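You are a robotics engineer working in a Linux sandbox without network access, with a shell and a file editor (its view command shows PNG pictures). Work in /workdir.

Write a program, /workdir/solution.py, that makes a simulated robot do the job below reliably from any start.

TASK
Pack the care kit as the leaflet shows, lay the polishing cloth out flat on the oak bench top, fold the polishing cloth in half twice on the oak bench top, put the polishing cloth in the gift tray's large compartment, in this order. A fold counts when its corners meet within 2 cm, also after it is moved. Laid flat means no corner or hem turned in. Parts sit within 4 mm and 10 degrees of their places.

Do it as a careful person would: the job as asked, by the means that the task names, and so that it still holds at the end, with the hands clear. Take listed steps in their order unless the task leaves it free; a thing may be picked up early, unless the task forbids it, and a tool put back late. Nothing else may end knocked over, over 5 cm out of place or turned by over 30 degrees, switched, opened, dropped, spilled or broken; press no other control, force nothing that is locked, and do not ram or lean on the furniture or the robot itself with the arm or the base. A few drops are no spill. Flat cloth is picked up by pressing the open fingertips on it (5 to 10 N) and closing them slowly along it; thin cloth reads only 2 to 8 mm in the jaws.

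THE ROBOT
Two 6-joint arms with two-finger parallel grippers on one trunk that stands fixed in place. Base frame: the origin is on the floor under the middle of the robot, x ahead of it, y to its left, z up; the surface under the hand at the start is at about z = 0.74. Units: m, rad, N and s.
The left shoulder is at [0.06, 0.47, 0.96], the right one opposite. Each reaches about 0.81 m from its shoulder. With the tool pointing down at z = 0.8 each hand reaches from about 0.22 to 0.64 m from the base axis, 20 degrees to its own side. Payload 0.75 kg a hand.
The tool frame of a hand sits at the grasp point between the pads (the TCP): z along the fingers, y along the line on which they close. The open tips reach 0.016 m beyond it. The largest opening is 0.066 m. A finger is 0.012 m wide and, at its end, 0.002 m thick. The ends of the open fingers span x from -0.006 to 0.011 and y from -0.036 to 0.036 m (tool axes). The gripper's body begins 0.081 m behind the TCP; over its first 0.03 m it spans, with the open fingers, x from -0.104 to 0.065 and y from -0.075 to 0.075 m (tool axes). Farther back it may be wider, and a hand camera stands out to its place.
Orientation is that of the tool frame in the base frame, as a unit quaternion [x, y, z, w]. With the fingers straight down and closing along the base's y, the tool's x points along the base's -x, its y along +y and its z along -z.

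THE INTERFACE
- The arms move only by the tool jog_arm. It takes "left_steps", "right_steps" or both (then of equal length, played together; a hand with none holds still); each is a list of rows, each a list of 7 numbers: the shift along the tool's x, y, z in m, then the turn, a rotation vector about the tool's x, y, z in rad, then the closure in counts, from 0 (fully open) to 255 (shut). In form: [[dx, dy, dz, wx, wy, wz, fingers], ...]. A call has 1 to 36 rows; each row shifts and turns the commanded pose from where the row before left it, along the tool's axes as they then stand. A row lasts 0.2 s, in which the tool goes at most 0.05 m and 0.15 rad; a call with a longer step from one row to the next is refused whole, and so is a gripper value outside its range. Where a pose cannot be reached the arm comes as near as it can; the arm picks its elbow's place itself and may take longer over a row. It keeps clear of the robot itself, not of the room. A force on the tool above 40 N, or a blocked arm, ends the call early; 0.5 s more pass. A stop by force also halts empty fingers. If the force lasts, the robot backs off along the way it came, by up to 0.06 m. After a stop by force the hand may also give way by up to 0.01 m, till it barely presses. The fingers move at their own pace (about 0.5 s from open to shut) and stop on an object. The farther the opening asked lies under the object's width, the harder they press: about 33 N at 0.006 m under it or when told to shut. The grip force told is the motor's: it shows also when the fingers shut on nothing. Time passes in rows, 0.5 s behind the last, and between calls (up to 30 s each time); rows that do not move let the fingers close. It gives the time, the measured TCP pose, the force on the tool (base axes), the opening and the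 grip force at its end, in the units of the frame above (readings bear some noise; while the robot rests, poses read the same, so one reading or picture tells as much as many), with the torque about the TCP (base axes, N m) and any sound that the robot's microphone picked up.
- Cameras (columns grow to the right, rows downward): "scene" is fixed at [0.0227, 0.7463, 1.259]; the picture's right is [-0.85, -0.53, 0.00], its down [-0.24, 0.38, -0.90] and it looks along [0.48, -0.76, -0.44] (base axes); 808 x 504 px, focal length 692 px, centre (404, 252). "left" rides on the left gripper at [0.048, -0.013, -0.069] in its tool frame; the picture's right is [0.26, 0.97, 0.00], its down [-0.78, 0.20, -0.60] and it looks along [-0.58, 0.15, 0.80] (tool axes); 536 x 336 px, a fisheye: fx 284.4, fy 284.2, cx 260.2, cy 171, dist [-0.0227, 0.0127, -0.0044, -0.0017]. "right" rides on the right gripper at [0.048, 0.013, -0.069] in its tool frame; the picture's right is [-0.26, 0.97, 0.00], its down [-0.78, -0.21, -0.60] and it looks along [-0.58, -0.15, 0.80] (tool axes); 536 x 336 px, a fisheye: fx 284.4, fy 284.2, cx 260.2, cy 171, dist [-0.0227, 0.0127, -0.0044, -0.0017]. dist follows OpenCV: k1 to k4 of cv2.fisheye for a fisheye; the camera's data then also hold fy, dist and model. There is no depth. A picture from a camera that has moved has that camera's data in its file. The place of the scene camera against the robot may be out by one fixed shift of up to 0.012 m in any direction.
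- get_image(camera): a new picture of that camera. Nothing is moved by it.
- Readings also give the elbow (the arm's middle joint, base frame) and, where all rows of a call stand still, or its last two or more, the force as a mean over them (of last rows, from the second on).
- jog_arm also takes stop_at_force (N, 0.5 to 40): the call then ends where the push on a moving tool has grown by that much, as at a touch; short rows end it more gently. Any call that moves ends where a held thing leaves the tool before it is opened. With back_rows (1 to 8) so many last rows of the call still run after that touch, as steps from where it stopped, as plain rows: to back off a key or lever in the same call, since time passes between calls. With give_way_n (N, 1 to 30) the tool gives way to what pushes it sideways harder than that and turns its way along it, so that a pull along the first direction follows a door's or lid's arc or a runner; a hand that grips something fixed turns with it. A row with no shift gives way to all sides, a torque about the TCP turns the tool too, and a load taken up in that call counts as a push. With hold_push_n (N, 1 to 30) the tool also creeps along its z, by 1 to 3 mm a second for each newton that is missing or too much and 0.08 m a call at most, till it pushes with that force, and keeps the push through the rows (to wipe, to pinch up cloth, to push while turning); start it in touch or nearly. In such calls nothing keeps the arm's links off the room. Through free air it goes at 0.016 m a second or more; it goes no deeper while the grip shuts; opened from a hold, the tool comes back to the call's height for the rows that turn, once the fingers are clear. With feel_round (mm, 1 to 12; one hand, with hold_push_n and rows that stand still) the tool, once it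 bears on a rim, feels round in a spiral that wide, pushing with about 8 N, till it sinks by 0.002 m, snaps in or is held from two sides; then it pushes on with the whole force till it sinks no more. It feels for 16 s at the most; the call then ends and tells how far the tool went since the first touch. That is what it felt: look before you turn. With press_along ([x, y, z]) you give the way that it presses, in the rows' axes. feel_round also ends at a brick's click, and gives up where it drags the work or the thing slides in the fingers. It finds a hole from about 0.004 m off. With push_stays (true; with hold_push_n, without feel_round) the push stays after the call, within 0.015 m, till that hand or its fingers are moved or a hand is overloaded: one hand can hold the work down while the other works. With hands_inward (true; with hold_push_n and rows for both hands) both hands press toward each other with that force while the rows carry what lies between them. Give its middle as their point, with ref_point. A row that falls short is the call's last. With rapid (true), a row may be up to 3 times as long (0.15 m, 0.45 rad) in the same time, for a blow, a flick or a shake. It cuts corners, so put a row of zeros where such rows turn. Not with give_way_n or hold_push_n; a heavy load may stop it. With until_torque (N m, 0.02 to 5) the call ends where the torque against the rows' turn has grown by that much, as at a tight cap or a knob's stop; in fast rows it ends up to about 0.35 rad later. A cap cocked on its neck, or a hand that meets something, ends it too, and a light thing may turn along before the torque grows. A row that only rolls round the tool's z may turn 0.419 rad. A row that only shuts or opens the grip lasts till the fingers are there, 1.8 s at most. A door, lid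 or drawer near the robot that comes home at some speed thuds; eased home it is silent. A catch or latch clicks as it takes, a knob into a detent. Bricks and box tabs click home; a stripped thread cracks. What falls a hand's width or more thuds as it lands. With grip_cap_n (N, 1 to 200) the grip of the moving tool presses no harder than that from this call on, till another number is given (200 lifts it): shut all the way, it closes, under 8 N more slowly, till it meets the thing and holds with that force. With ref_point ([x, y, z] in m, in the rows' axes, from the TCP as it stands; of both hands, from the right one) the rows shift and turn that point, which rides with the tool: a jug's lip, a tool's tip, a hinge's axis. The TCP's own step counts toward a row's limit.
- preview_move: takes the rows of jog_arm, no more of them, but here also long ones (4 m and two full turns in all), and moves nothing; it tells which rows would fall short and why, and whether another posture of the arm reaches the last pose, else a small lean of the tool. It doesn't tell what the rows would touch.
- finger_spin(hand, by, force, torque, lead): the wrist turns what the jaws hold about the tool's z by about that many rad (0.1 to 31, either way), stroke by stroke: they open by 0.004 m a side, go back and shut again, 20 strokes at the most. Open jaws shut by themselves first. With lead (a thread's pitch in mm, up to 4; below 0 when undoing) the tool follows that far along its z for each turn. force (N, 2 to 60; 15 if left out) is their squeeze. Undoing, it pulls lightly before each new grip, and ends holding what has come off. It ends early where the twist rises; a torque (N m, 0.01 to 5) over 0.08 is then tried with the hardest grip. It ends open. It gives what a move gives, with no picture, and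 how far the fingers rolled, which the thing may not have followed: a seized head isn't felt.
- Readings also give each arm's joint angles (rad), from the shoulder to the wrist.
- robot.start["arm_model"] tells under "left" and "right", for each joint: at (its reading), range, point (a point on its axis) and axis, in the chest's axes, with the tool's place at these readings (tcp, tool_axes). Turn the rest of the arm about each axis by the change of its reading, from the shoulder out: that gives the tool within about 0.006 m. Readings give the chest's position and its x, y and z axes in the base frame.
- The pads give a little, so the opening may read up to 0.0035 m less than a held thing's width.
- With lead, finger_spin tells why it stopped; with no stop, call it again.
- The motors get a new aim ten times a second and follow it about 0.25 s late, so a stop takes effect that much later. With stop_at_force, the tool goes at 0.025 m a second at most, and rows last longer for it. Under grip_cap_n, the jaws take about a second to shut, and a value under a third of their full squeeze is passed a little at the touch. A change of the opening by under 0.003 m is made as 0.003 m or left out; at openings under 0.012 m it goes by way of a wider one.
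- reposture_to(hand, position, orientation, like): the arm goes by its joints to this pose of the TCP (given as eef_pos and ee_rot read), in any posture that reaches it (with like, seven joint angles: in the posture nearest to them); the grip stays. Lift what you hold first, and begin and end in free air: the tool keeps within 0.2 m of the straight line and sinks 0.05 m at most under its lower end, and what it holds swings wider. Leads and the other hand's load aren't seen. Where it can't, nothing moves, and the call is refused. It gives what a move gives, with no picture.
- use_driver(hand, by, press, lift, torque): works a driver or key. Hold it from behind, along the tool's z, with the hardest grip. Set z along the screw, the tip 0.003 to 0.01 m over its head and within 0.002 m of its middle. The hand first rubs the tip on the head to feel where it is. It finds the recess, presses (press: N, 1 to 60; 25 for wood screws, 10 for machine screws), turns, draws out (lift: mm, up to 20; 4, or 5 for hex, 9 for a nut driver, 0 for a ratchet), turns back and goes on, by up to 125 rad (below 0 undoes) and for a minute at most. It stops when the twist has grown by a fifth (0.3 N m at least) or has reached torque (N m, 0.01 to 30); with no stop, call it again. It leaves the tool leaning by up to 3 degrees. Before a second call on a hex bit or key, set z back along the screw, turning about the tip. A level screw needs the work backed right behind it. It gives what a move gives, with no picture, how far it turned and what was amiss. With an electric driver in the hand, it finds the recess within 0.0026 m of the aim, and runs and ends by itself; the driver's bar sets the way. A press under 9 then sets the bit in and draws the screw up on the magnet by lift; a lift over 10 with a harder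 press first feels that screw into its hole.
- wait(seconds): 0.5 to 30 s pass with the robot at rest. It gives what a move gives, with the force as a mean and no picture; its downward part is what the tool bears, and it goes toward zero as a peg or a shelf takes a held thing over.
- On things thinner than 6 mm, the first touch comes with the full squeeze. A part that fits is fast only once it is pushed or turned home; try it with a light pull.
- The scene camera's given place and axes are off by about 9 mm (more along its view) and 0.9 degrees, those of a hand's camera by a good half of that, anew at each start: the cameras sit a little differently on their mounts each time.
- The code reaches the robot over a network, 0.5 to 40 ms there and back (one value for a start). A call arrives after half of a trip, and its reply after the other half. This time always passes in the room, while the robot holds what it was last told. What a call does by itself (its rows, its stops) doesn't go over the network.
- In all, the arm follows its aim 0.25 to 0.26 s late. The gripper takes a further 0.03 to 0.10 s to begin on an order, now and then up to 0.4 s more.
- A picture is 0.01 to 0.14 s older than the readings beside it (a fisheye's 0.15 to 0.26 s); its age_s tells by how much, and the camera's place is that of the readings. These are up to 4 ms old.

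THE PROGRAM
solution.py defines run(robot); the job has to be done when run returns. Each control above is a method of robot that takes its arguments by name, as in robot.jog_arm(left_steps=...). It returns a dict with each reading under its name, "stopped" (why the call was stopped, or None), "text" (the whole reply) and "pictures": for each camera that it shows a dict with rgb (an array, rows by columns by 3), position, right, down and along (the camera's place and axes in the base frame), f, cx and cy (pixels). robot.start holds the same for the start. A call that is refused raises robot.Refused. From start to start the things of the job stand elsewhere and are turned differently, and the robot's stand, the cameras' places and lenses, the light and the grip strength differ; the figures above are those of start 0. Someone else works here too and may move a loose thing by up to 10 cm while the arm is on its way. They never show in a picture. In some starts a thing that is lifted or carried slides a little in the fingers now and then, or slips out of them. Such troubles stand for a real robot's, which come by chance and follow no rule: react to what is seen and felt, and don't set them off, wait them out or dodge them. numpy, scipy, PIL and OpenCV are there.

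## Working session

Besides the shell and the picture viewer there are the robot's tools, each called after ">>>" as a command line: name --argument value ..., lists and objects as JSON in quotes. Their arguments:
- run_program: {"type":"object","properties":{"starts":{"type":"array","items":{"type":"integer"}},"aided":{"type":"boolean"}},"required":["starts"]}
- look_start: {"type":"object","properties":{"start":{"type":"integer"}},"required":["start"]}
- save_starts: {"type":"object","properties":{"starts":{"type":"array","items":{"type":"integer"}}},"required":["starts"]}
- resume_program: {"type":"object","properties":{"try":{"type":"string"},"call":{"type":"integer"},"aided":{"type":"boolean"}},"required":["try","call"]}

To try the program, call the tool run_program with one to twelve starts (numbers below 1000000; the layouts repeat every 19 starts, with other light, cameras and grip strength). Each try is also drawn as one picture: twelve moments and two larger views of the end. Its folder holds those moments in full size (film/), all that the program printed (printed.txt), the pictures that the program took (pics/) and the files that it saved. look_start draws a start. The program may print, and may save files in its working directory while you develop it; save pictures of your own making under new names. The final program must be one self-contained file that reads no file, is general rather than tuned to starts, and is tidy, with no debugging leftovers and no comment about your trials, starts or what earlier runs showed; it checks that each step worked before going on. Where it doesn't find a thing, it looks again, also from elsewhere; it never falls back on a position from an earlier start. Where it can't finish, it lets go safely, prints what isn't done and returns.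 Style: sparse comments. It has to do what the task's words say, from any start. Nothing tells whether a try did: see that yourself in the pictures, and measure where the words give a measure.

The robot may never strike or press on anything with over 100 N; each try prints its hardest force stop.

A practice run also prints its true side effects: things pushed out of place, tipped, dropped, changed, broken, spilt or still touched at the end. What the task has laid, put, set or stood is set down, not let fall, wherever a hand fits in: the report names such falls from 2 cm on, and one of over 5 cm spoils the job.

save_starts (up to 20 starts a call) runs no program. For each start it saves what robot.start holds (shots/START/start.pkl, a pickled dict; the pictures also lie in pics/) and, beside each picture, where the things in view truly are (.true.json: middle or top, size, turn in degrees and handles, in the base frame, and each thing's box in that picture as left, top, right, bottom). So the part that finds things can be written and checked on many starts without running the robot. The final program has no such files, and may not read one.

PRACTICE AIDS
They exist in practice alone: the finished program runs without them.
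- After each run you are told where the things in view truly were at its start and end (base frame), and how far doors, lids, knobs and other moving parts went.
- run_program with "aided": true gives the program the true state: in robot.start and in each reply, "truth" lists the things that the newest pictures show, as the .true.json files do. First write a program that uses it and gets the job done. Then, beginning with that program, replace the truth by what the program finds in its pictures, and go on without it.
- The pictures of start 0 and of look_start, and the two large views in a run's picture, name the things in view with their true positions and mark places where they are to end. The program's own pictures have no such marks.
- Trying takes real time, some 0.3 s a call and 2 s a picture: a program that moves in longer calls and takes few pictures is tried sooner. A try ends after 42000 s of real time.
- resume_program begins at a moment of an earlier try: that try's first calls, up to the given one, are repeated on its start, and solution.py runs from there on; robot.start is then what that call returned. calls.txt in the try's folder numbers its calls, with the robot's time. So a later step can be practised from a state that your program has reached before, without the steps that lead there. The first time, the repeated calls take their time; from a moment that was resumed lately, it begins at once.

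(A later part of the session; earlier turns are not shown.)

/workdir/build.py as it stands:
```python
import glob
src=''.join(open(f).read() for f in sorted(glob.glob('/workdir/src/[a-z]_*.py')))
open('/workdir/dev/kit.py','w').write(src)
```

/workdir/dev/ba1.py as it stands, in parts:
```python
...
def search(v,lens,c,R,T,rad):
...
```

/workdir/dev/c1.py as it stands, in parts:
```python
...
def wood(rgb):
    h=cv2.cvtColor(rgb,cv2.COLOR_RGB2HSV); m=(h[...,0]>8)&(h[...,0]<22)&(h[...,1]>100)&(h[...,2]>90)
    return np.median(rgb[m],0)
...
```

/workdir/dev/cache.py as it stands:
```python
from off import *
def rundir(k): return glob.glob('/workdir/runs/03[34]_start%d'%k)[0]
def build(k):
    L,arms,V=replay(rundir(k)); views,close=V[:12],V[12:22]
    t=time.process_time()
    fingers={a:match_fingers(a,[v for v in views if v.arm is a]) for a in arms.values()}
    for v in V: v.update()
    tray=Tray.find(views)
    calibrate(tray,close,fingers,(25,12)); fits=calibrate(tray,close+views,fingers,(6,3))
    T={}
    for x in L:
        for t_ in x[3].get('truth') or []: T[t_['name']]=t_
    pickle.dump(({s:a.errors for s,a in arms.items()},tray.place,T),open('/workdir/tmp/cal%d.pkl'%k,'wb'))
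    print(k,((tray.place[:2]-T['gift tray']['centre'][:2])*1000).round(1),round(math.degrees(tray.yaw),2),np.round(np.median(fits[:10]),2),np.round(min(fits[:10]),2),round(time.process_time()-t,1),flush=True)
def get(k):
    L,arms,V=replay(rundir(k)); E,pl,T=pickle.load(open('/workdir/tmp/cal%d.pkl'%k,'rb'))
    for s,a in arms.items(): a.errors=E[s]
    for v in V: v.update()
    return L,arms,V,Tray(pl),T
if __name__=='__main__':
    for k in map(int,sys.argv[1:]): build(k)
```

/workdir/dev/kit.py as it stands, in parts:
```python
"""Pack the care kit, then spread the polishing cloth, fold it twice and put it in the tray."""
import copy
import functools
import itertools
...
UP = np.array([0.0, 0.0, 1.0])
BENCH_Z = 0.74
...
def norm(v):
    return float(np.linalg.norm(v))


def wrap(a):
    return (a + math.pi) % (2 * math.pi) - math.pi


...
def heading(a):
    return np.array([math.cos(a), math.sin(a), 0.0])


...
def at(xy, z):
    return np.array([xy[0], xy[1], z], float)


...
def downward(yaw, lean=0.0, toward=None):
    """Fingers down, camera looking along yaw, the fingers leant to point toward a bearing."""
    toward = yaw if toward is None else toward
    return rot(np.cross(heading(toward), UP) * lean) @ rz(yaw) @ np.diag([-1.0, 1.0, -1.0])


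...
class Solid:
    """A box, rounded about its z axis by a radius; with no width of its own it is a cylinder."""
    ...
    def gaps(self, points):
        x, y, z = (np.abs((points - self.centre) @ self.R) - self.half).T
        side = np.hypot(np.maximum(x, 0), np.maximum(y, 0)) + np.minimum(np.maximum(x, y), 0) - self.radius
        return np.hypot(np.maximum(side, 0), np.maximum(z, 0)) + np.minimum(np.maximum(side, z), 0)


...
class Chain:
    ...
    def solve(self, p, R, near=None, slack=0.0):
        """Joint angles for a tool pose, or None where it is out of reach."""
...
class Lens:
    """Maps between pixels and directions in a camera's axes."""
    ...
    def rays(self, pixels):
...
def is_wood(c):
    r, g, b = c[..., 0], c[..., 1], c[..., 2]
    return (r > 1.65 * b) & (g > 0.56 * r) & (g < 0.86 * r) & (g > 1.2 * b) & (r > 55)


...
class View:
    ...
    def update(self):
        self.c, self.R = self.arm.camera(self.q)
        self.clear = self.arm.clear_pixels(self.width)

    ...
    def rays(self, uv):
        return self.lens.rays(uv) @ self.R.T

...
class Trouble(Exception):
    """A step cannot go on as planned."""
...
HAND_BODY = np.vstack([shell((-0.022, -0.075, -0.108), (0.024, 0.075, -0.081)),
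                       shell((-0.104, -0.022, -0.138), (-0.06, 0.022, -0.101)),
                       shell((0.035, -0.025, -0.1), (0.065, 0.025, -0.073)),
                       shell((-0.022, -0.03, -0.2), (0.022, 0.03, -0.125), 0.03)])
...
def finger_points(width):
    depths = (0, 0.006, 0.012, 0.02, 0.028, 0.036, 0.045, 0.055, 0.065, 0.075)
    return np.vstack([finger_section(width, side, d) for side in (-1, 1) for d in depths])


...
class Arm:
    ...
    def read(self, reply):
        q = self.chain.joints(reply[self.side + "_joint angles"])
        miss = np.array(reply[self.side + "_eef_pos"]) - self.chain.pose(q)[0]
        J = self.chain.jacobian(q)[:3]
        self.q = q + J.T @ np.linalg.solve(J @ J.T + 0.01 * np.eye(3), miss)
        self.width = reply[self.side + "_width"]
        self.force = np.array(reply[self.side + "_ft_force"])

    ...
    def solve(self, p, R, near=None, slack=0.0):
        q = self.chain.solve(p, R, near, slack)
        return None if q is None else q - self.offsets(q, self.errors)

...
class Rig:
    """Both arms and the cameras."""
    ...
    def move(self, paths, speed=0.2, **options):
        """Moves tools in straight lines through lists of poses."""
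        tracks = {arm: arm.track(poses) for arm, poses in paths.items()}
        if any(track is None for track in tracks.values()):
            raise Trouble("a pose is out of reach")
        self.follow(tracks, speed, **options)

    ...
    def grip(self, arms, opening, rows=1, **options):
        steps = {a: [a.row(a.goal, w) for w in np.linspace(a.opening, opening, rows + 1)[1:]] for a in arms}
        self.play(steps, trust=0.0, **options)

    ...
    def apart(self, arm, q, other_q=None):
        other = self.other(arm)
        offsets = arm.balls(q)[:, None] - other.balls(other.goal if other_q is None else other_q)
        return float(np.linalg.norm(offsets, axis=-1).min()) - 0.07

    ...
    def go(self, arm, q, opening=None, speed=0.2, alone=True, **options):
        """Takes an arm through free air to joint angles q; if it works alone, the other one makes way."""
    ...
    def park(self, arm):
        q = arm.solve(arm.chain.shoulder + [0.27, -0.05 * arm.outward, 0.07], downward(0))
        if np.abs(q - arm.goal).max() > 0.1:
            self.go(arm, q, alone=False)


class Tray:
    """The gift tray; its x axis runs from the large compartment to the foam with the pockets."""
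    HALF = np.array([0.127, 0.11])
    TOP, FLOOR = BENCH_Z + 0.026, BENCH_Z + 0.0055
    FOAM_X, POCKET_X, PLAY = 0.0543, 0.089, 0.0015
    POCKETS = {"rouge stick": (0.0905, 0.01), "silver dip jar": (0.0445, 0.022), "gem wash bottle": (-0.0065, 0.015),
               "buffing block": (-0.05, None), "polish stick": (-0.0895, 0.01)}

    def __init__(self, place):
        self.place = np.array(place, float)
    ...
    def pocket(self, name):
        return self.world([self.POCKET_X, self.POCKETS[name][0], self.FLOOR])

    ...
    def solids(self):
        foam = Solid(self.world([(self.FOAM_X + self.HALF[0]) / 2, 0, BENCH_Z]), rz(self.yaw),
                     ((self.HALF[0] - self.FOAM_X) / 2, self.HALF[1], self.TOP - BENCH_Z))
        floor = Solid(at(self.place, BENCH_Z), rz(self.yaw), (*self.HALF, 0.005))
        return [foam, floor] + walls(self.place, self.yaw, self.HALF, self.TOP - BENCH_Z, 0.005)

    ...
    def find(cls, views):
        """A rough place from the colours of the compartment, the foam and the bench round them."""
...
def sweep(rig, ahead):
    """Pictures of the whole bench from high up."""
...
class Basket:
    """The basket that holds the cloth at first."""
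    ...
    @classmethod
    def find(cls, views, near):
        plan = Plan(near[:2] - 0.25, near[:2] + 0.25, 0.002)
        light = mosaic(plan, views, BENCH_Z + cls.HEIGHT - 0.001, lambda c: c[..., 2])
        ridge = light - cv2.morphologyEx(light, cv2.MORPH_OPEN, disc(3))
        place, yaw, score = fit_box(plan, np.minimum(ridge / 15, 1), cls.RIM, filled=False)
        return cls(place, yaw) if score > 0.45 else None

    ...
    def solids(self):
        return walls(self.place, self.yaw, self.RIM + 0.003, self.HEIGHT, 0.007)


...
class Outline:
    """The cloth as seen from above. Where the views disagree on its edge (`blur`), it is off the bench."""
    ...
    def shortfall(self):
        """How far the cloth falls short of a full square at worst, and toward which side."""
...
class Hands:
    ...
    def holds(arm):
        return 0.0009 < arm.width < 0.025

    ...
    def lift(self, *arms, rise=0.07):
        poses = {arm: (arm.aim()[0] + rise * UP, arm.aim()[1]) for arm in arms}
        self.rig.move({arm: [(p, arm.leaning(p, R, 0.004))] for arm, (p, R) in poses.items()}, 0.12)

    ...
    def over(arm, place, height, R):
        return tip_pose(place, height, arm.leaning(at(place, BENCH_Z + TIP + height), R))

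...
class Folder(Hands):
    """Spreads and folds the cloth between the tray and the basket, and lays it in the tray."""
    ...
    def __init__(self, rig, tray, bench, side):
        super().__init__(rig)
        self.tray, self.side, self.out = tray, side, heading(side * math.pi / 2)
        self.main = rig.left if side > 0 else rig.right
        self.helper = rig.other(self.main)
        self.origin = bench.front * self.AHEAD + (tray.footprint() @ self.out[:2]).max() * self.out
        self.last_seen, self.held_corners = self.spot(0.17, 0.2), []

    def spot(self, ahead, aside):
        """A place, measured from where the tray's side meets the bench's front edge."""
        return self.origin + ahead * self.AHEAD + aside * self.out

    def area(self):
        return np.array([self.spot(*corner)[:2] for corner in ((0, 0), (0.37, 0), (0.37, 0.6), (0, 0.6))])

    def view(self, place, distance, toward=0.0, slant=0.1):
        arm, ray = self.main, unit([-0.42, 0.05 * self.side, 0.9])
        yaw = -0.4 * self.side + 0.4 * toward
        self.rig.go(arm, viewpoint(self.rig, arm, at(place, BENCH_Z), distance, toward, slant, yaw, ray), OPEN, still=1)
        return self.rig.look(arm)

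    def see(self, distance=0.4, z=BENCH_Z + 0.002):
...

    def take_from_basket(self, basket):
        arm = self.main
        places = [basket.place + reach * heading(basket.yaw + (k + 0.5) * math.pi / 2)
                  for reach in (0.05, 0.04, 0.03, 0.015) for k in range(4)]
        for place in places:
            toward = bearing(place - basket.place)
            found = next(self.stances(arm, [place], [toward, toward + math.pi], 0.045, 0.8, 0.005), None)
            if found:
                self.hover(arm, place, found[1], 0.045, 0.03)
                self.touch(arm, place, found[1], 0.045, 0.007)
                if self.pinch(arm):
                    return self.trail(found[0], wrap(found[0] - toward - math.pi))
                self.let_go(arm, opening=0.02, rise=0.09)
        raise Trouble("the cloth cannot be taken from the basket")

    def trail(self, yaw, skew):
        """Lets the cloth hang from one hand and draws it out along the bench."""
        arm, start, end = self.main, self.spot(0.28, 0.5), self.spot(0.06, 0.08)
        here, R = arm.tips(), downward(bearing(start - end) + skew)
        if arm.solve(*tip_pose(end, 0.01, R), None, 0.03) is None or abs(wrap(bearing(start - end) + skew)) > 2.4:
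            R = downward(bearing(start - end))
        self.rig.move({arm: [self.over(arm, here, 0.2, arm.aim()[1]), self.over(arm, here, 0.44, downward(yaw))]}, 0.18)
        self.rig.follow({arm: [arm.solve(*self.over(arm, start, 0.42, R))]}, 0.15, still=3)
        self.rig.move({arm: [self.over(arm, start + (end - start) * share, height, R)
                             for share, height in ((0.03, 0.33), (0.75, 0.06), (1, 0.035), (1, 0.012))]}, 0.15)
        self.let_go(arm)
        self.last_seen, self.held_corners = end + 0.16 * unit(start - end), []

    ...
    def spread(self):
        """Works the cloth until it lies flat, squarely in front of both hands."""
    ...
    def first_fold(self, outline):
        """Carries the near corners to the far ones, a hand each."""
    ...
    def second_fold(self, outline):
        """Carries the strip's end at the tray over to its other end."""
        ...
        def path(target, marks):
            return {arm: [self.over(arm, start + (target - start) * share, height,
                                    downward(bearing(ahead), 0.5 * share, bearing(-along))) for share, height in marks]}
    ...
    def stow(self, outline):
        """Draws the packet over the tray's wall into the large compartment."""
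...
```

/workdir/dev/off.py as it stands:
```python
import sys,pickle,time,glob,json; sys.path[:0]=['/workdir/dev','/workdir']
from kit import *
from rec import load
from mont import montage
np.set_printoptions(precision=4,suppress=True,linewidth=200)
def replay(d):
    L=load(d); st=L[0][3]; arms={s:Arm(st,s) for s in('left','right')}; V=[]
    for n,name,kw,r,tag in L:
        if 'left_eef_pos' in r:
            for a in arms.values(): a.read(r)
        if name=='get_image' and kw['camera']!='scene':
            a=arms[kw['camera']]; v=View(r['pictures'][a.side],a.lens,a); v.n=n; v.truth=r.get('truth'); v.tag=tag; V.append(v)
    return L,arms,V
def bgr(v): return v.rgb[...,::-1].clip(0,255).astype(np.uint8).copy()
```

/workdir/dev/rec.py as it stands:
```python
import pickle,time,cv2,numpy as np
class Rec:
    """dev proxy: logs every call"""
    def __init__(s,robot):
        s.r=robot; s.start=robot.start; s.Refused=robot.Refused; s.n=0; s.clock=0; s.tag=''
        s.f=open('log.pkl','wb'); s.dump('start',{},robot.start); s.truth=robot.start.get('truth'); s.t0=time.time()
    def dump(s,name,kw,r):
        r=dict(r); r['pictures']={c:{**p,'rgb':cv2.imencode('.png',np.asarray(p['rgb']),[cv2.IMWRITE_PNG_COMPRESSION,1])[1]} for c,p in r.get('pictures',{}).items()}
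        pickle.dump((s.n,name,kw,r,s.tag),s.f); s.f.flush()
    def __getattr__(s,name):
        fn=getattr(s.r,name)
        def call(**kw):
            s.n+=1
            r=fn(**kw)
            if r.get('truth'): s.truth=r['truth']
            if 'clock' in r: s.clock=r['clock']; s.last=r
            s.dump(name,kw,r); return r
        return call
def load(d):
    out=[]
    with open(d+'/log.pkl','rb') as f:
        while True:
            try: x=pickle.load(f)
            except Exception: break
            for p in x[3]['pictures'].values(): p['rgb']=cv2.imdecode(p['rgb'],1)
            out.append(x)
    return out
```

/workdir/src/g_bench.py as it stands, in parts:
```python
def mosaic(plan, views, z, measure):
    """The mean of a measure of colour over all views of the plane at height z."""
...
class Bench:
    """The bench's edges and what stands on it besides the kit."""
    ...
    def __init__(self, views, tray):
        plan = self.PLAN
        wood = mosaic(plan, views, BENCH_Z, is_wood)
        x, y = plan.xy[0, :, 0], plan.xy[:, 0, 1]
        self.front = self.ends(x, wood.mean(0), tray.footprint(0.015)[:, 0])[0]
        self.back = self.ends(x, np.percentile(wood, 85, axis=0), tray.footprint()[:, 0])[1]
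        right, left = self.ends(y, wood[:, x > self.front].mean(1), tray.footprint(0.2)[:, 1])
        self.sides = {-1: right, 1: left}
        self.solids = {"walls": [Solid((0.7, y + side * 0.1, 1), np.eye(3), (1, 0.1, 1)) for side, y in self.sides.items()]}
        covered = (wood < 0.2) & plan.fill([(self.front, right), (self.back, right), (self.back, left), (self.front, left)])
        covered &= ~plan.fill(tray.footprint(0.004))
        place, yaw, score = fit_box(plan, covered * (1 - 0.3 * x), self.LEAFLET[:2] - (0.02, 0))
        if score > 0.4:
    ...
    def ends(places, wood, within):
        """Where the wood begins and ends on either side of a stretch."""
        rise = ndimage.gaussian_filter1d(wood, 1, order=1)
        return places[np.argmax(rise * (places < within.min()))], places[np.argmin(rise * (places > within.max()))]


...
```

```bash
cd /workdir && python3 - <<'E'
s=open('src/g_bench.py').read()
s=s.replace("self.ends(x, wood.mean(0),","self.ends(x, lit.mean(0),").replace("        x, y = plan.xy[0","        lit = mosaic(plan, views, BENCH_Z, lambda c: is_wood(c) & (c[..., 0] > 125))\n        x, y = plan.xy[0")
open('src/g_bench.py','w').write(s)
E
python3 build.py; cat > dev/m4.py <<'E'
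from cache import *
for k in range(19):
    L,arms,V,tray,T=get(k); plan=Bench.PLAN
    lit = mosaic(plan, V[:22], BENCH_Z, lambda c: is_wood(c) & (c[..., 0] > 125))
    print(k,(lit.mean(0)[8:44]*99).astype(int))
E
OMP_NUM_THREADS=1 python3 dev/m4.py; cat dev/common_old.py | head -140
```

```text
0 [11 11 11 11 11 12 13 16 25 33 33 34 33 27 25 30 31 28 24 25 24 24 22 20 20 18 22 23 24 34 52 73 74 73 72 71]
1 [ 5  7  7  7  8 12 20 23 27 29 28 24 23 16 14 16 17 19 14 15 15 15 14 15 15 16 30 33 39 63 74 72 71 70 68 68]
2 [ 1  0  5  4  5  6  7  9 11 13 12 12 10 10 13  8  6  6  7  7  9  9  9  8  7  8  7  8 25 62 69 70 69 69 68 66]
3 [ 7  8  8 11 11 15 27 29 29 29 30 26 24 28 28 25 26 25 22 25 27 25 18 17 18 17 24 43 74 76 74 73 73 73 72 72]
4 [ 6  7  8  8  9 10 15 19 17 19 23 18 15 12 12 15 15 10 11 12 10  9 13 14 13 14 26 41 59 75 75 74 73 73 73 73]
5 [ 7  8  8  7  5 11 12 13 18 22 23 22 19 18 14 15 15 11 12 11  9 12 13 12 11 11 12 10 39 69 71 69 72 73 72 72]
6 [ 2  5  5  5  5  2  2  2  2  1  1  2  2  4 12 22 26 33 41 48 54 62 65 65 68 70 70 69 61 61 58 56 56 54 54 52]
7 [ 6  5  4  5  6 10 10 18 13 18 19 21 20 17 22 21 23 20 17 16 19 19 17 15 14 14 17 19 29 39 73 73 73 72 72 72]
8 [ 0  2  4  3  5  6  7 13 20 23 26 30 22 15 15 10  7  6  7  5  5  6  5  5  6  9  9 10 14 32 61 71 75 72 72 70]
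9 [ 5  5  5  8 11 20 16 16 20 20 19 19 19 17 20 17 16 14 12 15 16 14 17 13 14 19 33 43 70 75 75 74 73 72 70 70]
10 [ 1  1  0  0  6  7  6  9 12 17 18 19 16 18 16 12 10 11  9  6  6  8  8  8  8  8  8  7 11 33 64 70 73 73 73 73]
11 [ 2  6  5  5  7  8  9 10 11 13 17 19 17 14 13 12  8  7  5  6  6  7  8  7  8  8 11 17 27 70 73 71 69 69 68 68]
12 [ 3  2  4  5  4  6  7  8 10 11  6  9  8 10  8  7  7  6  3  5  6  6  5  6  7  6 10 13 23 33 51 71 71 70 69 69]
13 [ 2  5  5  5  5  5  9 15 17 17 20 23 22 14 10 10 14 16 17 16 13 13 16 15 15 15 25 25 32 48 73 73 71 71 71 72]
14 [ 7  7  7  5  6  7  3  5  6  7  8 10 14 18 21 33 42 50 60 66 70 72 74 75 74 73 69 66 64 61 61 61 61 60 60 61]
15 [ 4  3  4  4  5  6  6  8  8  8  8 10  9 12 10  9  9  6  5  5  6  6  7  6  8  9  9 12 19 28 56 69 69 67 67 67]
16 [ 1  1  0  4  3  4  5  7 11 17 16 18 17 16 11  8  7  8  5  5  6  5  4  7  7  8  7  8 15 34 70 74 73 72 72 72]
17 [ 0  0  0  1  2  0  1  6  6  7 17 20 18 14 14 10  8  6  7  3  3  4  7  9 10 11 11  9  9  9 29 70 71 68 69 69]
18 [ 0  0  3  4  5  7  9 16 19 19 16 14 12  7  5  5  6  6  5  4  7  7  8  9  9  9 12 27 34 53 68 71 70 66 66 62]
import sys,time,pickle,os; sys.path[:0]=['/workdir/dev']
from kit import *
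from rec import Rec
np.set_printoptions(precision=4,suppress=True,linewidth=200)
def viewpoint(arm,target,dist,toward,slant,yaw=None,ray=(-0.35,0,0.94)):
    best=None
    for relax in (0,.15,.3,.45,.6):
        v=unit(heading(toward)*math.sin(slant)-UP*math.cos(slant)+relax*unit(at(target-arm.chain.shoulder,0)))
        for y in np.arange(-3,3.1,.25):
            R=downward(y); R=swing(R@unit(ray),v)@R
            p=arm.facing(target,dist,R,ray); q=arm.solve(p,R,None,0.005)
            if q is None or abs(q[3])>1.4 or p[2]<0.85: continue
            c=relax*8+(np.abs(q-arm.goal).max() if yaw is None else 2*abs(wrap(y-yaw)))
            if best is None or c<best[0]: best=(c,q)
    return best[1]
def quickcal(rig):
    T=np.array([0.43,0.085,0.76]); views=[]
    for arm in rig.arms:
        s=arm.outward; o=rig.other(arm)
        rig.follow({o:[o.solve(np.array([.33,-.36*s,1.02]),downward(0))]})
        for dist,tw,sl,yaw in((.36,0,.35,0),(.24,0,.5,-.3*s),(.22,-1.2*s,.6,-1.2*s),(.33,-1.2*s,.2,-1.7*s),(.25,.5*s,.45,.6*s)):
            rig.follow({arm:[viewpoint(arm,T,dist,tw,sl,yaw)]},still=1); views.append(rig.look(arm))
    fing={a:match_fingers(a,[v for v in views if v.arm is a]) for a in rig.arms}
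    for v in views: v.update()
    tray=Tray.find(views[:2]+views[5:7]); q=calibrate(tray,views,fing,(25,12,6,3))
    return tray,q
def save(rig,tray,name):
    if not os.environ.get('DRY'): pickle.dump(([a.__dict__ for a in rig.arms],tray.place),open('/workdir/tmp/'+name+'.pkl','wb'))
def restore(rig,name):
    ds,pl=pickle.load(open('/workdir/tmp/'+name+'.pkl','rb'))
    for a,d in zip(rig.arms,ds): a.__dict__.update({k:v for k,v in d.items() if k not in('chain','lens','load')})
    return Tray(pl)
TIPV=np.array([0.0035,0,TIP])
def tip_pose(xy,h,R):
    low=min((R@np.array([x,0,TIP]))[2] for x in(-.0013,.0084))
    return at(np.asarray(xy)[:2]-(R@TIPV)[:2],BENCH_Z+h-low),R
def press(rig,arm,opening,rows,force=5):
    R=arm.aim()[1]
    rig.grip([arm],opening,rows,hold_push_n=force,press_along=(R.T@-UP).tolist())
    arm.goal=arm.q.copy(); p,R=arm.chain.pose(arm.q+arm.lead); arm.command=p-0.003*UP,R
class Exp:
    def __init__(s,robot,state=None):
        s.robot=Rec(robot); s.f=open('log.txt','w',buffering=1)
        if state:
            st=pickle.load(open('/workdir/shots/0/start.pkl','rb')); s.robot.start={**st,**{k:v for k,v in robot.start.items() if k!='pictures'}}
        s.rig=Rig(s.robot)
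        if state:
            s.tray=restore(s.rig,state.strip('*'))
            if '*' in state:
                for a in s.rig.arms: a.read(robot.start); a.rest()
            s.pics('scene'); s.furnish()
    def furnish(s):
        r=s.rig.room; r['tray']=s.tray.solids()
        r['parts']=[Solid(s.tray.pocket(n)+UP*h/2,np.eye(3),(0,0,h/2),rad) for n,rad,h in zip(Tray.POCKETS,(.01,.022,.015,.025,.01),(.064,.048,.076,.046,.064))]
        for t in s.robot.truth:
            if t['name']=='small basket': r['basket']=walls(t['centre'],math.radians(t['yaw']),np.array(t['size'][:2])/2,.06,.006)
    def cloth(s): return [t for t in s.robot.truth if t['name']=='polishing cloth'][0]
    def corners(s): return np.array(s.cloth()['own_corners'])+[.003,.003,0]
    def show(s,tag):
        c=s.cloth()
        print(s.robot.n,round(time.time()-s.robot.t0),tag,*[f'{(tip(a)*1000).astype(int)} w{a.width} f{a.force[2]}' for a in s.rig.arms],(s.corners()*1000).astype(int).tolist(),c['lies_open'],c['top_z'],file=s.f)
    def pics(s,*cs):
        for c in cs: s.robot.get_image(camera=c)
    def save(s,name): save(s.rig,s.tray,name); print('saved',name,s.robot.n,file=s.f)
    def overview(s,xy=(0.42,-0.17),dist=.42):
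        rig=s.rig; L,A=rig.arms
        rig.move({a:[(at(a.aim()[0],max(.85,a.aim()[0][2])),a.aim()[1])] if a.track([(at(a.aim()[0],.85),a.aim()[1])]) else [(a.aim()[0]-a.aim()[1][:,2]*.06,a.aim()[1])] for a in rig.arms})
        rig.follow({L:[L.solve(np.array([.3,.2,1.05]),downward(-.8))],A:[viewpoint(A,at(xy,.74),dist,0.5,0.1,0.,(-.45,-.05,.89))]},opening=OPEN,still=1); s.pics('right')
def guarded(fn):
    def run(robot):
        try: fn(robot)
        except Exception as ex:
            import traceback
            print('EXC',repr(ex),[(f.name,f.lineno) for f in traceback.extract_tb(ex.__traceback__)][1:])
    return run
def P(arm,x,y,z,R=None,yaw=0.): 
    p=np.array([x,y,z],float); return p,arm.leaning(p,downward(yaw) if R is None else R)
def pinch_R(arm,xy,closing,weight=1.0,then=0.0):
    best=None
    for yaw in np.arange(-math.pi,math.pi,math.pi/24)+closing:
        off=abs(wrap(2*(yaw+math.pi/2-closing)))/2
        for lean in sorted(np.arange(-.96,.97,.06),key=abs):
            R=downward(yaw,lean); q=arm.solve(*tip_pose(xy,0,R),None,.012)
            if q is not None and abs(q[5]-then)<2.7:
                c=weight*off+abs(lean)+.05*abs(q[5]-then/2)
                if best is None or c<best[0]: best=(c,R)
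                break
    return best[1]
def pinch(e,spots,opening=.03,force=5,pics=(),n=5,hover=.08):
    rig=e.rig
    rig.follow({a:[a.solve(*tip_pose(xy,hover,R))] for a,(xy,R) in spots.items()},opening=opening)
    rig.move({a:[tip_pose(xy,.014,R)] for a,(xy,R) in spots.items()},.1,trust=1)
    rig.move({a:[tip_pose(xy,.002,R)] for a,(xy,R) in spots.items()},.04,trust=0)
    e.pics(*pics)
    for a in spots:
        R=a.aim()[1]; t0=e.robot.clock; z0=a.pose()[0][2]
        rows=[a.row(a.goal,w) for w in [opening]*3+list(np.linspace(opening,0,n+1)[1:])+[0,0]]
        rig.play({a:rows},trust=0,hold_push_n=force,press_along=(R.T@-UP).tolist())
        print('  pinch',a.side,'t %.1f dz %.4f'%(e.robot.clock-t0,a.pose()[0][2]-z0),'w',a.width,'g',e.robot.last[a.side+'_grasp_force'],'f',a.force,file=e.f)
        a.goal=a.q.copy(); p,R=a.chain.pose(a.q+a.lead); a.command=p-0.003*UP,R
    e.pics(*pics)
def tip(a): p,R=a.pose(); return p+R@TIPV
def soft(fn,*a,**k):
    try: fn(*a,**k)
    except Stopped as s: print('stopped',str(s)[:80])
def is_cloth(c):
    r,g,b=c[...,0],c[...,1],c[...,2]
    return (b>1.2*g+3)&(r>1.08*g)&(b>1.02*r)
def hem(rig,arm,xy,out):
    """where the cloth ends along out, seen from the hand"""
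    v=rig.look(arm); t=np.arange(-.04,.05,.001); pts=at(xy,.743)+t[:,None]*out
    m=is_cloth(sample(v.rgb,v.pixels(pts)))
    return pts[np.nonzero(m)[0].max()] if m.any() else at(xy,.743)

def drag(e,moves,opening=.01,force=3,h=.003):
    rig=e.rig
    rig.follow({a:[a.solve(*tip_pose(p,.05,R))] for a,(p,q,R) in moves.items()},opening=opening)
    rig.move({a:[tip_pose(p,h+.011,R)] for a,(p,q,R) in moves.items()},.1,trust=1)
    rig.move({a:[tip_pose(p,h,R)] for a,(p,q,R) in moves.items()},.04,trust=0)
    R=list(moves.values())[0][2]
    rows={a:[a.row(a.goal,opening)]*2+[a.row(k,opening) for k in a.track([tip_pose(q,h,R)],pieces=6)] for a,(p,q,R) in moves.items()}
    rig.play(rows,trust=1,hold_push_n=force,press_along=(R.T@-UP).tolist())
    e.show('dragged')
    rig.move({a:[tip_pose(q,.05,R)] for a,(p,q,R) in moves.items()},.1)
def closeups(e,ks=(0,1,2,3),h=.05):
    rig=e.rig; A=rig.right; C=e.corners()
    for k in ks:
        rig.follow({A:[viewpoint(A,C[k],.2,0.5,0.1,None,(-.45,-.05,.89))]},opening=OPEN,still=1); e.pics('right')
def variant():
    v=open('/workdir/tmp/var').read().split()
    if not os.environ.get('DRY'): open('/workdir/tmp/var','w').write(' '.join(v[1:]+v[:1]))
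    return os.environ.get('V',v[0])
def blend(R0,R1,f): return R0@rot(rotvec(R0.T@R1)*f)
```

```bash
cd /workdir && python3 - <<'E'
s=open('src/g_bench.py').read()
s=s.replace('''    def find(cls, views, near):
''','''    def find(cls, views, near, facing=0.0):
''').replace("cls(place, yaw) if score > 0.45","cls(place, facing + wrap(4 * (yaw - facing)) / 4) if score > 0.45")
open('src/g_bench.py','w').write(s)
s=open('src/l_folder.py').read()
s=s.replace("self.origin = bench.front * self.AHEAD","self.origin = (bench.front + 0.008) * self.AHEAD").replace("self.spot(0.28, 0.5)","self.spot(0.28, 0.46)")
s=s.replace('''    def area(self):
        return np.array([self.spot(*corner)[:2] for corner in ((0, 0), (0.37, 0), (0.37, 0.6), (0, 0.6))])

''','')
s=s.replace('''    def take_from_basket(self, basket):
''','''    def see_basket(self, near, facing):
        views = [self.view(near, 0.4, *way) for way in ((1.0, 0.45), (-0.5, 0.2))]
        basket = Basket.find(views, near, facing) or Basket.find(sweep(self.rig, 0.38), near, facing)
        if basket is None:
            raise Trouble("the basket is nowhere to be seen")
        self.rig.room["basket"] = basket.solids()
        return basket

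    def move_basket(self, basket, goal):
        """Slides the basket by its near wall."""
        arm = self.main
        for _ in range(4):
            basket = self.see_basket(basket.place, basket.yaw)
            if norm(basket.place - goal.place) < 0.015 and abs(basket.yaw - goal.yaw) < 0.12:
                return basket
            start, end = (b.place - b.RIM.mean() * heading(b.yaw) for b in (basket, goal))
            first, last = (self.over(arm, place, 0.035, downward(b.yaw - self.side * math.pi / 2))
                           for place, b in ((start, basket), (end, goal)))
            self.rig.go(arm, arm.solve(first[0] - 0.06 * first[1][:, 2], first[1]), 0.03)
            self.rig.move({arm: [first]}, 0.08)
            self.rig.grip([arm], 0.0, 4)
            if self.holds(arm):
                with contextlib.suppress(Stopped):
                    self.rig.move({arm: [last]}, 0.08)
                basket = goal
            self.rig.grip([arm], 0.024, 3)
            self.lift(arm, rise=0.06)
        raise Trouble("the basket cannot be moved")

    def take_from_basket(self, basket):
''')
open('src/l_folder.py','w').write(s)
s=open('src/a_geom.py').read()
s=s.replace("import copy\n","import contextlib\nimport copy\n")
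open('src/a_geom.py','w').write(s)
E
cat > dev/trace.py <<'E'
"""dev harness: traces kit methods into log.txt, saves states for resuming"""
import sys,os,re,time,pickle,functools,traceback,io; sys.path[:0]=['/workdir/dev']
import kit
from kit import *
from rec import Rec
np.set_printoptions(precision=4,suppress=True,linewidth=200)
class G: rec=None; depth=0; T={}; off=np.zeros(3); f=None; ctx={}; base=0
def mm(v): return np.round(np.asarray(v)*1000).astype(int).tolist()
def log(*a): print('%4d %4d'%(G.rec.n,G.rec.clock),' '*G.depth,*a,file=G.f,flush=True)
def truth(n):
    for t in G.rec.truth or []: G.T[t['name']]=t
    return G.T.get(n)
def cloth():
    c=truth('polishing cloth')
    return '' if not c else '%s %.2f'%(str(mm(np.array(c['own_corners'])+G.off-[0,0,.74])).replace(' ',''),c['lies_open'])
def start_no(): return int(re.search(r'start(\d+)',os.getcwd()).group(1))
class P(pickle.Pickler):
    def persistent_id(s,o):
        if isinstance(o,Rec): return 'rec'
        if isinstance(o,View): return 'view'
kit.Lens.__getstate__=lambda s:{k:v for k,v in s.__dict__.items() if k!='grid'}
def _set(s,d): s.__dict__.update(d); s.grid=s.rays(np.dstack(np.meshgrid(np.arange(s.shape[1]),np.arange(s.shape[0]))))
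kit.Lens.__setstate__=_set
class U(pickle.Unpickler):
    def persistent_load(s,k): return G.rec if k=='rec' else None
def save():
    with open('state%d.pkl'%G.rec.n,'wb') as f: P(f).dump((G.ctx,G.off,G.T))
def restore(d,n):
    G.ctx,G.off,G.T=U(open('/workdir/runs/%s/state%d.pkl'%(d,n),'rb')).load(); G.rec.n=n; return G.ctx
def begin(robot):
    G.rec=Rec(robot); G.f=open('log.txt','w'); return G.rec
def brief(r):
    if isinstance(r,Outline): return 'share %.2f'%r.share+(' c%s short %d '%(mm(r.centre[:2]),r.shortfall()[0]*1000)+' '.join('(%d,%d a%.1f s%.1f)'%(*mm(c.place[:2]),c.angle,c.score) for c in r.corners) if r.share>.04 else '')
    if isinstance(r,Basket): return '%s %.0f'%(mm(r.place[:2]),math.degrees(r.yaw))
    if isinstance(r,np.ndarray): return str(mm(r)) if r.size<4 else ''
    if isinstance(r,Arm): return r.side
    if isinstance(r,(bool,np.bool_,str)): return str(r)
    if isinstance(r,float): return '%.3f'%r
    if hasattr(r,'brief'): return r.brief()
    return ''
def trace(cls,names,saving=(),state=cloth):
    for n in names.split():
        def w(fn,n=n):
            @functools.wraps(fn)
            def g(s,*a,**k):
                if n in saving: save()
                n0=G.rec.n; G.depth+=1; tag=G.rec.tag; G.rec.tag=n
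                try: r=fn(s,*a,**k)
                except Exception as e:
                    G.depth-=1; G.rec.tag=tag; log('%s@%d'%(n,n0),'RAISED',repr(e)[:110]); raise
                G.depth-=1; G.rec.tag=tag; log('%s@%d'%(n,n0),brief(a[0]) if a and isinstance(a[0],(Arm,str)) else '',brief(r),'w%.1f/%.1f'%tuple(x.width*1000 for x in s.rig.arms),state()); return r
            return g
        setattr(cls,n,w(getattr(cls,n)))
_follow=Rig.follow
def follow(s,tracks,*a,**k):
    for arm,t in tracks.items():
        t=[arm.goal]+list(t)
        if len(t)==2: t=list(np.linspace(t[0],t[1],6))
        t=t[::max(1,len(t)//12)]+t[-1:]
        pts=np.vstack([p+np.vstack([finger_points(round(arm.width,3)),HAND_BODY])@R.T for p,R in map(arm.pose,t)])
        for n,so in s.room.items():
            if n not in('bench','unseen') and so and n not in G.ctx.get('quiet',()):
                g=min(x.gaps(pts).min() for x in so)
                if g<.003: log('  near',arm.side,n,round(g*1000))
    T={a:[a.goal]+list(tracks.get(a,[a.goal]*len(next(iter(tracks.values()))))) for a in s.arms}
    g=min(s.apart(s.left,a,b) for a,b in list(zip(T[s.left],T[s.right]))[::3])
    if g<0: log('  arms apart',round(g*1000))
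    try: return _follow(s,tracks,*a,**k)
    except Stopped as e: log('  stopped',str(e)[:100]); raise
Rig.follow=follow
def guarded(fn):
    def run(robot):
        try: fn(robot)
        except Exception as ex:
            log('EXC',repr(ex),[(f.name,f.lineno) for f in traceback.extract_tb(ex.__traceback__) if f.name!='g'][1:])
    return run
def cached(rig):
    """calibration and bench of starts 0-18 from the stored survey"""
    E,pl,T=pickle.load(open('/workdir/tmp/cal%d.pkl'%start_no(),'rb')); bench,basket=pickle.load(open('/workdir/tmp/bench%d.pkl'%start_no(),'rb'))
    for a in rig.arms: a.errors=E[a.side]
    tray=Tray(pl); G.off=at(pl[:2]-T['gift tray']['centre'][:2],0); G.T=T
    rig.room.update(bench.solids,tray=tray.solids(),basket=basket.solids())
    return tray,bench,basket
E
cat > dev/m5.py <<'E'
from cache import *
for k in range(19):
    L,arms,V,tray,T=get(k); b=Bench(V[:22],tray); B=Basket.find(V[:22],Outline(V[:12],.76).centre)
    pickle.dump((b,B),open('/workdir/tmp/bench%d.pkl'%k,'wb')); print(k,round(b.front,3),end='; ')
E
cat > dev/x_cloth.py <<'E'
import sys; sys.path[:0]=['/workdir/dev']
from trace import *
trace(Folder,'see move_basket see_basket take_from_basket pinch trail lay drag take_corner open_out spread recover take_hem first_fold second_fold take_spine stow',saving=('see',))
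@guarded
def run(robot):
    rig=Rig(begin(robot)); tray,bench,basket=cached(rig)
    rig.room['parts']=[Solid(tray.pocket(n)+UP*h/2,np.eye(3),(0,0,h/2),rad) for n,rad,h in zip(Tray.POCKETS,(.01,.022,.015,.025,.01),(.064,.048,.076,.046,.064))]
    f=Folder(rig,tray,bench,-1); G.ctx=dict(f=f,home=basket)
    rig.park(rig.left)
    b=G.ctx['b']=f.move_basket(basket,Basket(f.spot(.47,.45),0.))
    f.take_from_basket(b)
    f.first_fold(f.spread())
    f.second_fold(f.see())
    f.stow(f.see())
    f.see()
    f.move_basket(b,basket)
E
mv dev/trace.py dev/tracer.py; sed -i 's/from trace /from tracer /' dev/x_cloth.py; python3 build.py; OMP_NUM_THREADS=1 python3 dev/m5.py; cp dev/x_cloth.py solution.py
```

```text
0 0.252; 1 0.248; 2 0.244; 3 0.24; 4 0.24; 5 0.244; 6 0.188; 7 0.248; 8 0.248; 9 0.24; 10 0.248; 11 0.244; 12 0.252; 13 0.248; 14 0.192; 15 0.248; 16 0.248; 17 0.252; 18 0.248; 
```

>>> run_program --starts '[1,6,17]' --aided true

```text
start 1: the program ran to its end; ended at 47 s after 20 calls; force stops 0; side effects: care basket was pushed out of place; picture: runs/035_start1/film.png
truly, at the start (base frame, m): silver dip jar middle [0.44, 0.313, 0.769], turned 39.0 degrees; gem wash bottle middle [0.545, 0.292, 0.786], turned 25.0 degrees; rouge stick middle [0.502, 0.267, 0.78], turned -91.0 degrees; polish stick middle [0.381, 0.28, 0.78], turned 82.0 degrees; buffing block middle [0.295, 0.286, 0.771], turned -71.0 degrees; polishing cloth middle [0.577, -0.387, 0.759], its own corners [[0.698, -0.346, 0.781], [0.531, -0.275, 0.745], [0.455, -0.415, 0.745], [0.626, -0.478, 0.747]], 41% lying open; oak bench top top [0.645, 0.085, 0.74], turned -90.0 degrees; gift tray's large compartment top [0.396, 0.085, 0.745], turned -90.0 degrees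; gift tray middle [0.43, 0.085, 0.753], turned -90.0 degrees; care goods board middle [0.435, 0.267, 0.744], turned -91.0 degrees; small basket middle [0.574, -0.384, 0.77], turned -119.0 degrees
truly, at the end (base frame, m): silver dip jar middle [0.44, 0.313, 0.769], turned 39.0 degrees; gem wash bottle middle [0.545, 0.292, 0.786], turned 25.0 degrees; rouge stick middle [0.502, 0.267, 0.78], turned -91.0 degrees; polish stick middle [0.381, 0.28, 0.78], turned 82.0 degrees; buffing block middle [0.295, 0.286, 0.771], turned -71.0 degrees; polishing cloth middle [0.729, -0.477, 0.758], its own corners [[0.815, -0.385, 0.778], [0.635, -0.387, 0.745], [0.632, -0.562, 0.745], [0.813, -0.536, 0.746]], 42% lying open; oak bench top top [0.645, 0.085, 0.74], turned -90.0 degrees; gift tray's large compartment top [0.396, 0.085, 0.745], turned -90.0 degrees; small basket middle [0.723, -0.477, 0.77], turned -91.0 degrees; care goods board middle [0.435, 0.267, 0.744], turned -91.0 degrees; teal t-shirt middle [0.627, 0.63, 0.766], its own corners (two of the hem, then the upper outer ends) [[0.604, 0.685, 0.746], [0.651, 0.66, 0.742], [0.593, 0.621, 0.741], [0.773, 0.632, 0.747]], the middle of its top edge [0.665, 0.591, 0.742], 20% lying open

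start 6: the program ran to its end; ended at 991 s after 409 calls; force stops 1, the hardest at 40 N; side effects: care basket was pushed out of place; picture: runs/035_start6/film.png
truly, at the start (base frame, m): silver dip jar middle [0.398, 0.268, 0.772], turned -91.0 degrees; gem wash bottle middle [0.582, 0.235, 0.757], turned -102.0 degrees; rouge stick middle [0.452, 0.318, 0.772], turned 114.0 degrees; polish stick middle [0.323, 0.208, 0.768], turned 129.0 degrees; buffing block middle [0.283, 0.32, 0.768], turned -52.0 degrees; polishing cloth middle [0.525, -0.379, 0.759], its own corners [[0.608, -0.282, 0.781], [0.429, -0.306, 0.745], [0.435, -0.466, 0.745], [0.614, -0.431, 0.747]], 40% lying open; oak bench top top [0.595, 0.085, 0.74], turned -90.0 degrees; gift tray's large compartment top [0.346, 0.085, 0.745], turned -90.0 degrees; gift tray middle [0.38, 0.085, 0.753], turned -90.0 degrees; care goods board middle [0.394, 0.268, 0.744], turned -91.0 degrees; care kit leaflet middle [0.736, 0.131, 0.873], turned -79.0 degrees; small basket middle [0.522, -0.378, 0.77], turned -88.0 degrees
truly, at the end (base frame, m): silver dip jar middle [0.398, 0.268, 0.772], turned -91.0 degrees; gem wash bottle middle [0.582, 0.235, 0.757], turned -102.0 degrees; rouge stick middle [0.452, 0.318, 0.772], turned 114.0 degrees; polish stick middle [0.323, 0.208, 0.768], turned 129.0 degrees; buffing block middle [0.283, 0.32, 0.768], turned -52.0 degrees; polishing cloth middle [0.32, -0.2, 0.746], its own corners [[0.268, -0.059, 0.741], [0.233, -0.325, 0.742], [0.441, -0.334, 0.741], [0.406, -0.063, 0.742]], 69% lying open; oak bench top top [0.595, 0.085, 0.74], turned -90.0 degrees; gift tray's large compartment top [0.346, 0.085, 0.745], turned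 -90.0 degrees; gift tray middle [0.38, 0.085, 0.753], turned -90.0 degrees; care goods board middle [0.394, 0.268, 0.744], turned -91.0 degrees

start 17: the program ran to its end; ended at 1038 s after 424 calls; force stops 0; side effects: care basket was pushed out of place; picture: runs/035_start17/film.png
truly, at the start (base frame, m): silver dip jar middle [0.481, 0.285, 0.772], turned -170.0 degrees; gem wash bottle middle [0.542, 0.253, 0.786], turned 158.0 degrees; rouge stick middle [0.394, 0.254, 0.78], turned 77.0 degrees; polish stick middle [0.351, 0.206, 0.77], turned -150.0 degrees; buffing block middle [0.337, 0.291, 0.771], turned -96.0 degrees; polishing cloth middle [0.512, -0.339, 0.759], its own corners [[0.617, -0.265, 0.781], [0.437, -0.245, 0.745], [0.404, -0.401, 0.745], [0.586, -0.412, 0.747]], 40% lying open; oak bench top top [0.645, 0.085, 0.74], turned -90.0 degrees; gift tray's large compartment top [0.396, 0.085, 0.745], turned -90.0 degrees; care goods board middle [0.44, 0.265, 0.744], turned -90.0 degrees; gift tray middle [0.43, 0.085, 0.753], turned -90.0 degrees; small basket middle [0.509, -0.337, 0.77], turned -102.0 degrees
truly, at the end (base frame, m): silver dip jar middle [0.481, 0.285, 0.772], turned -170.0 degrees; gem wash bottle middle [0.542, 0.253, 0.786], turned 158.0 degrees; rouge stick middle [0.394, 0.254, 0.78], turned 77.0 degrees; polish stick middle [0.351, 0.206, 0.77], turned -150.0 degrees; buffing block middle [0.337, 0.291, 0.771], turned -96.0 degrees; polishing cloth middle [0.388, -0.233, 0.751], its own corners [[0.407, -0.307, 0.744], [0.317, -0.094, 0.751], [0.401, -0.252, 0.741], [0.478, -0.381, 0.745]], 50% lying open; oak bench top top [0.645, 0.085, 0.74], turned -90.0 degrees; gift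 tray's large compartment top [0.396, 0.085, 0.745], turned -90.0 degrees; gift tray middle [0.43, 0.085, 0.753], turned -90.0 degrees; care goods board middle [0.44, 0.265, 0.744], turned -90.0 degrees
```

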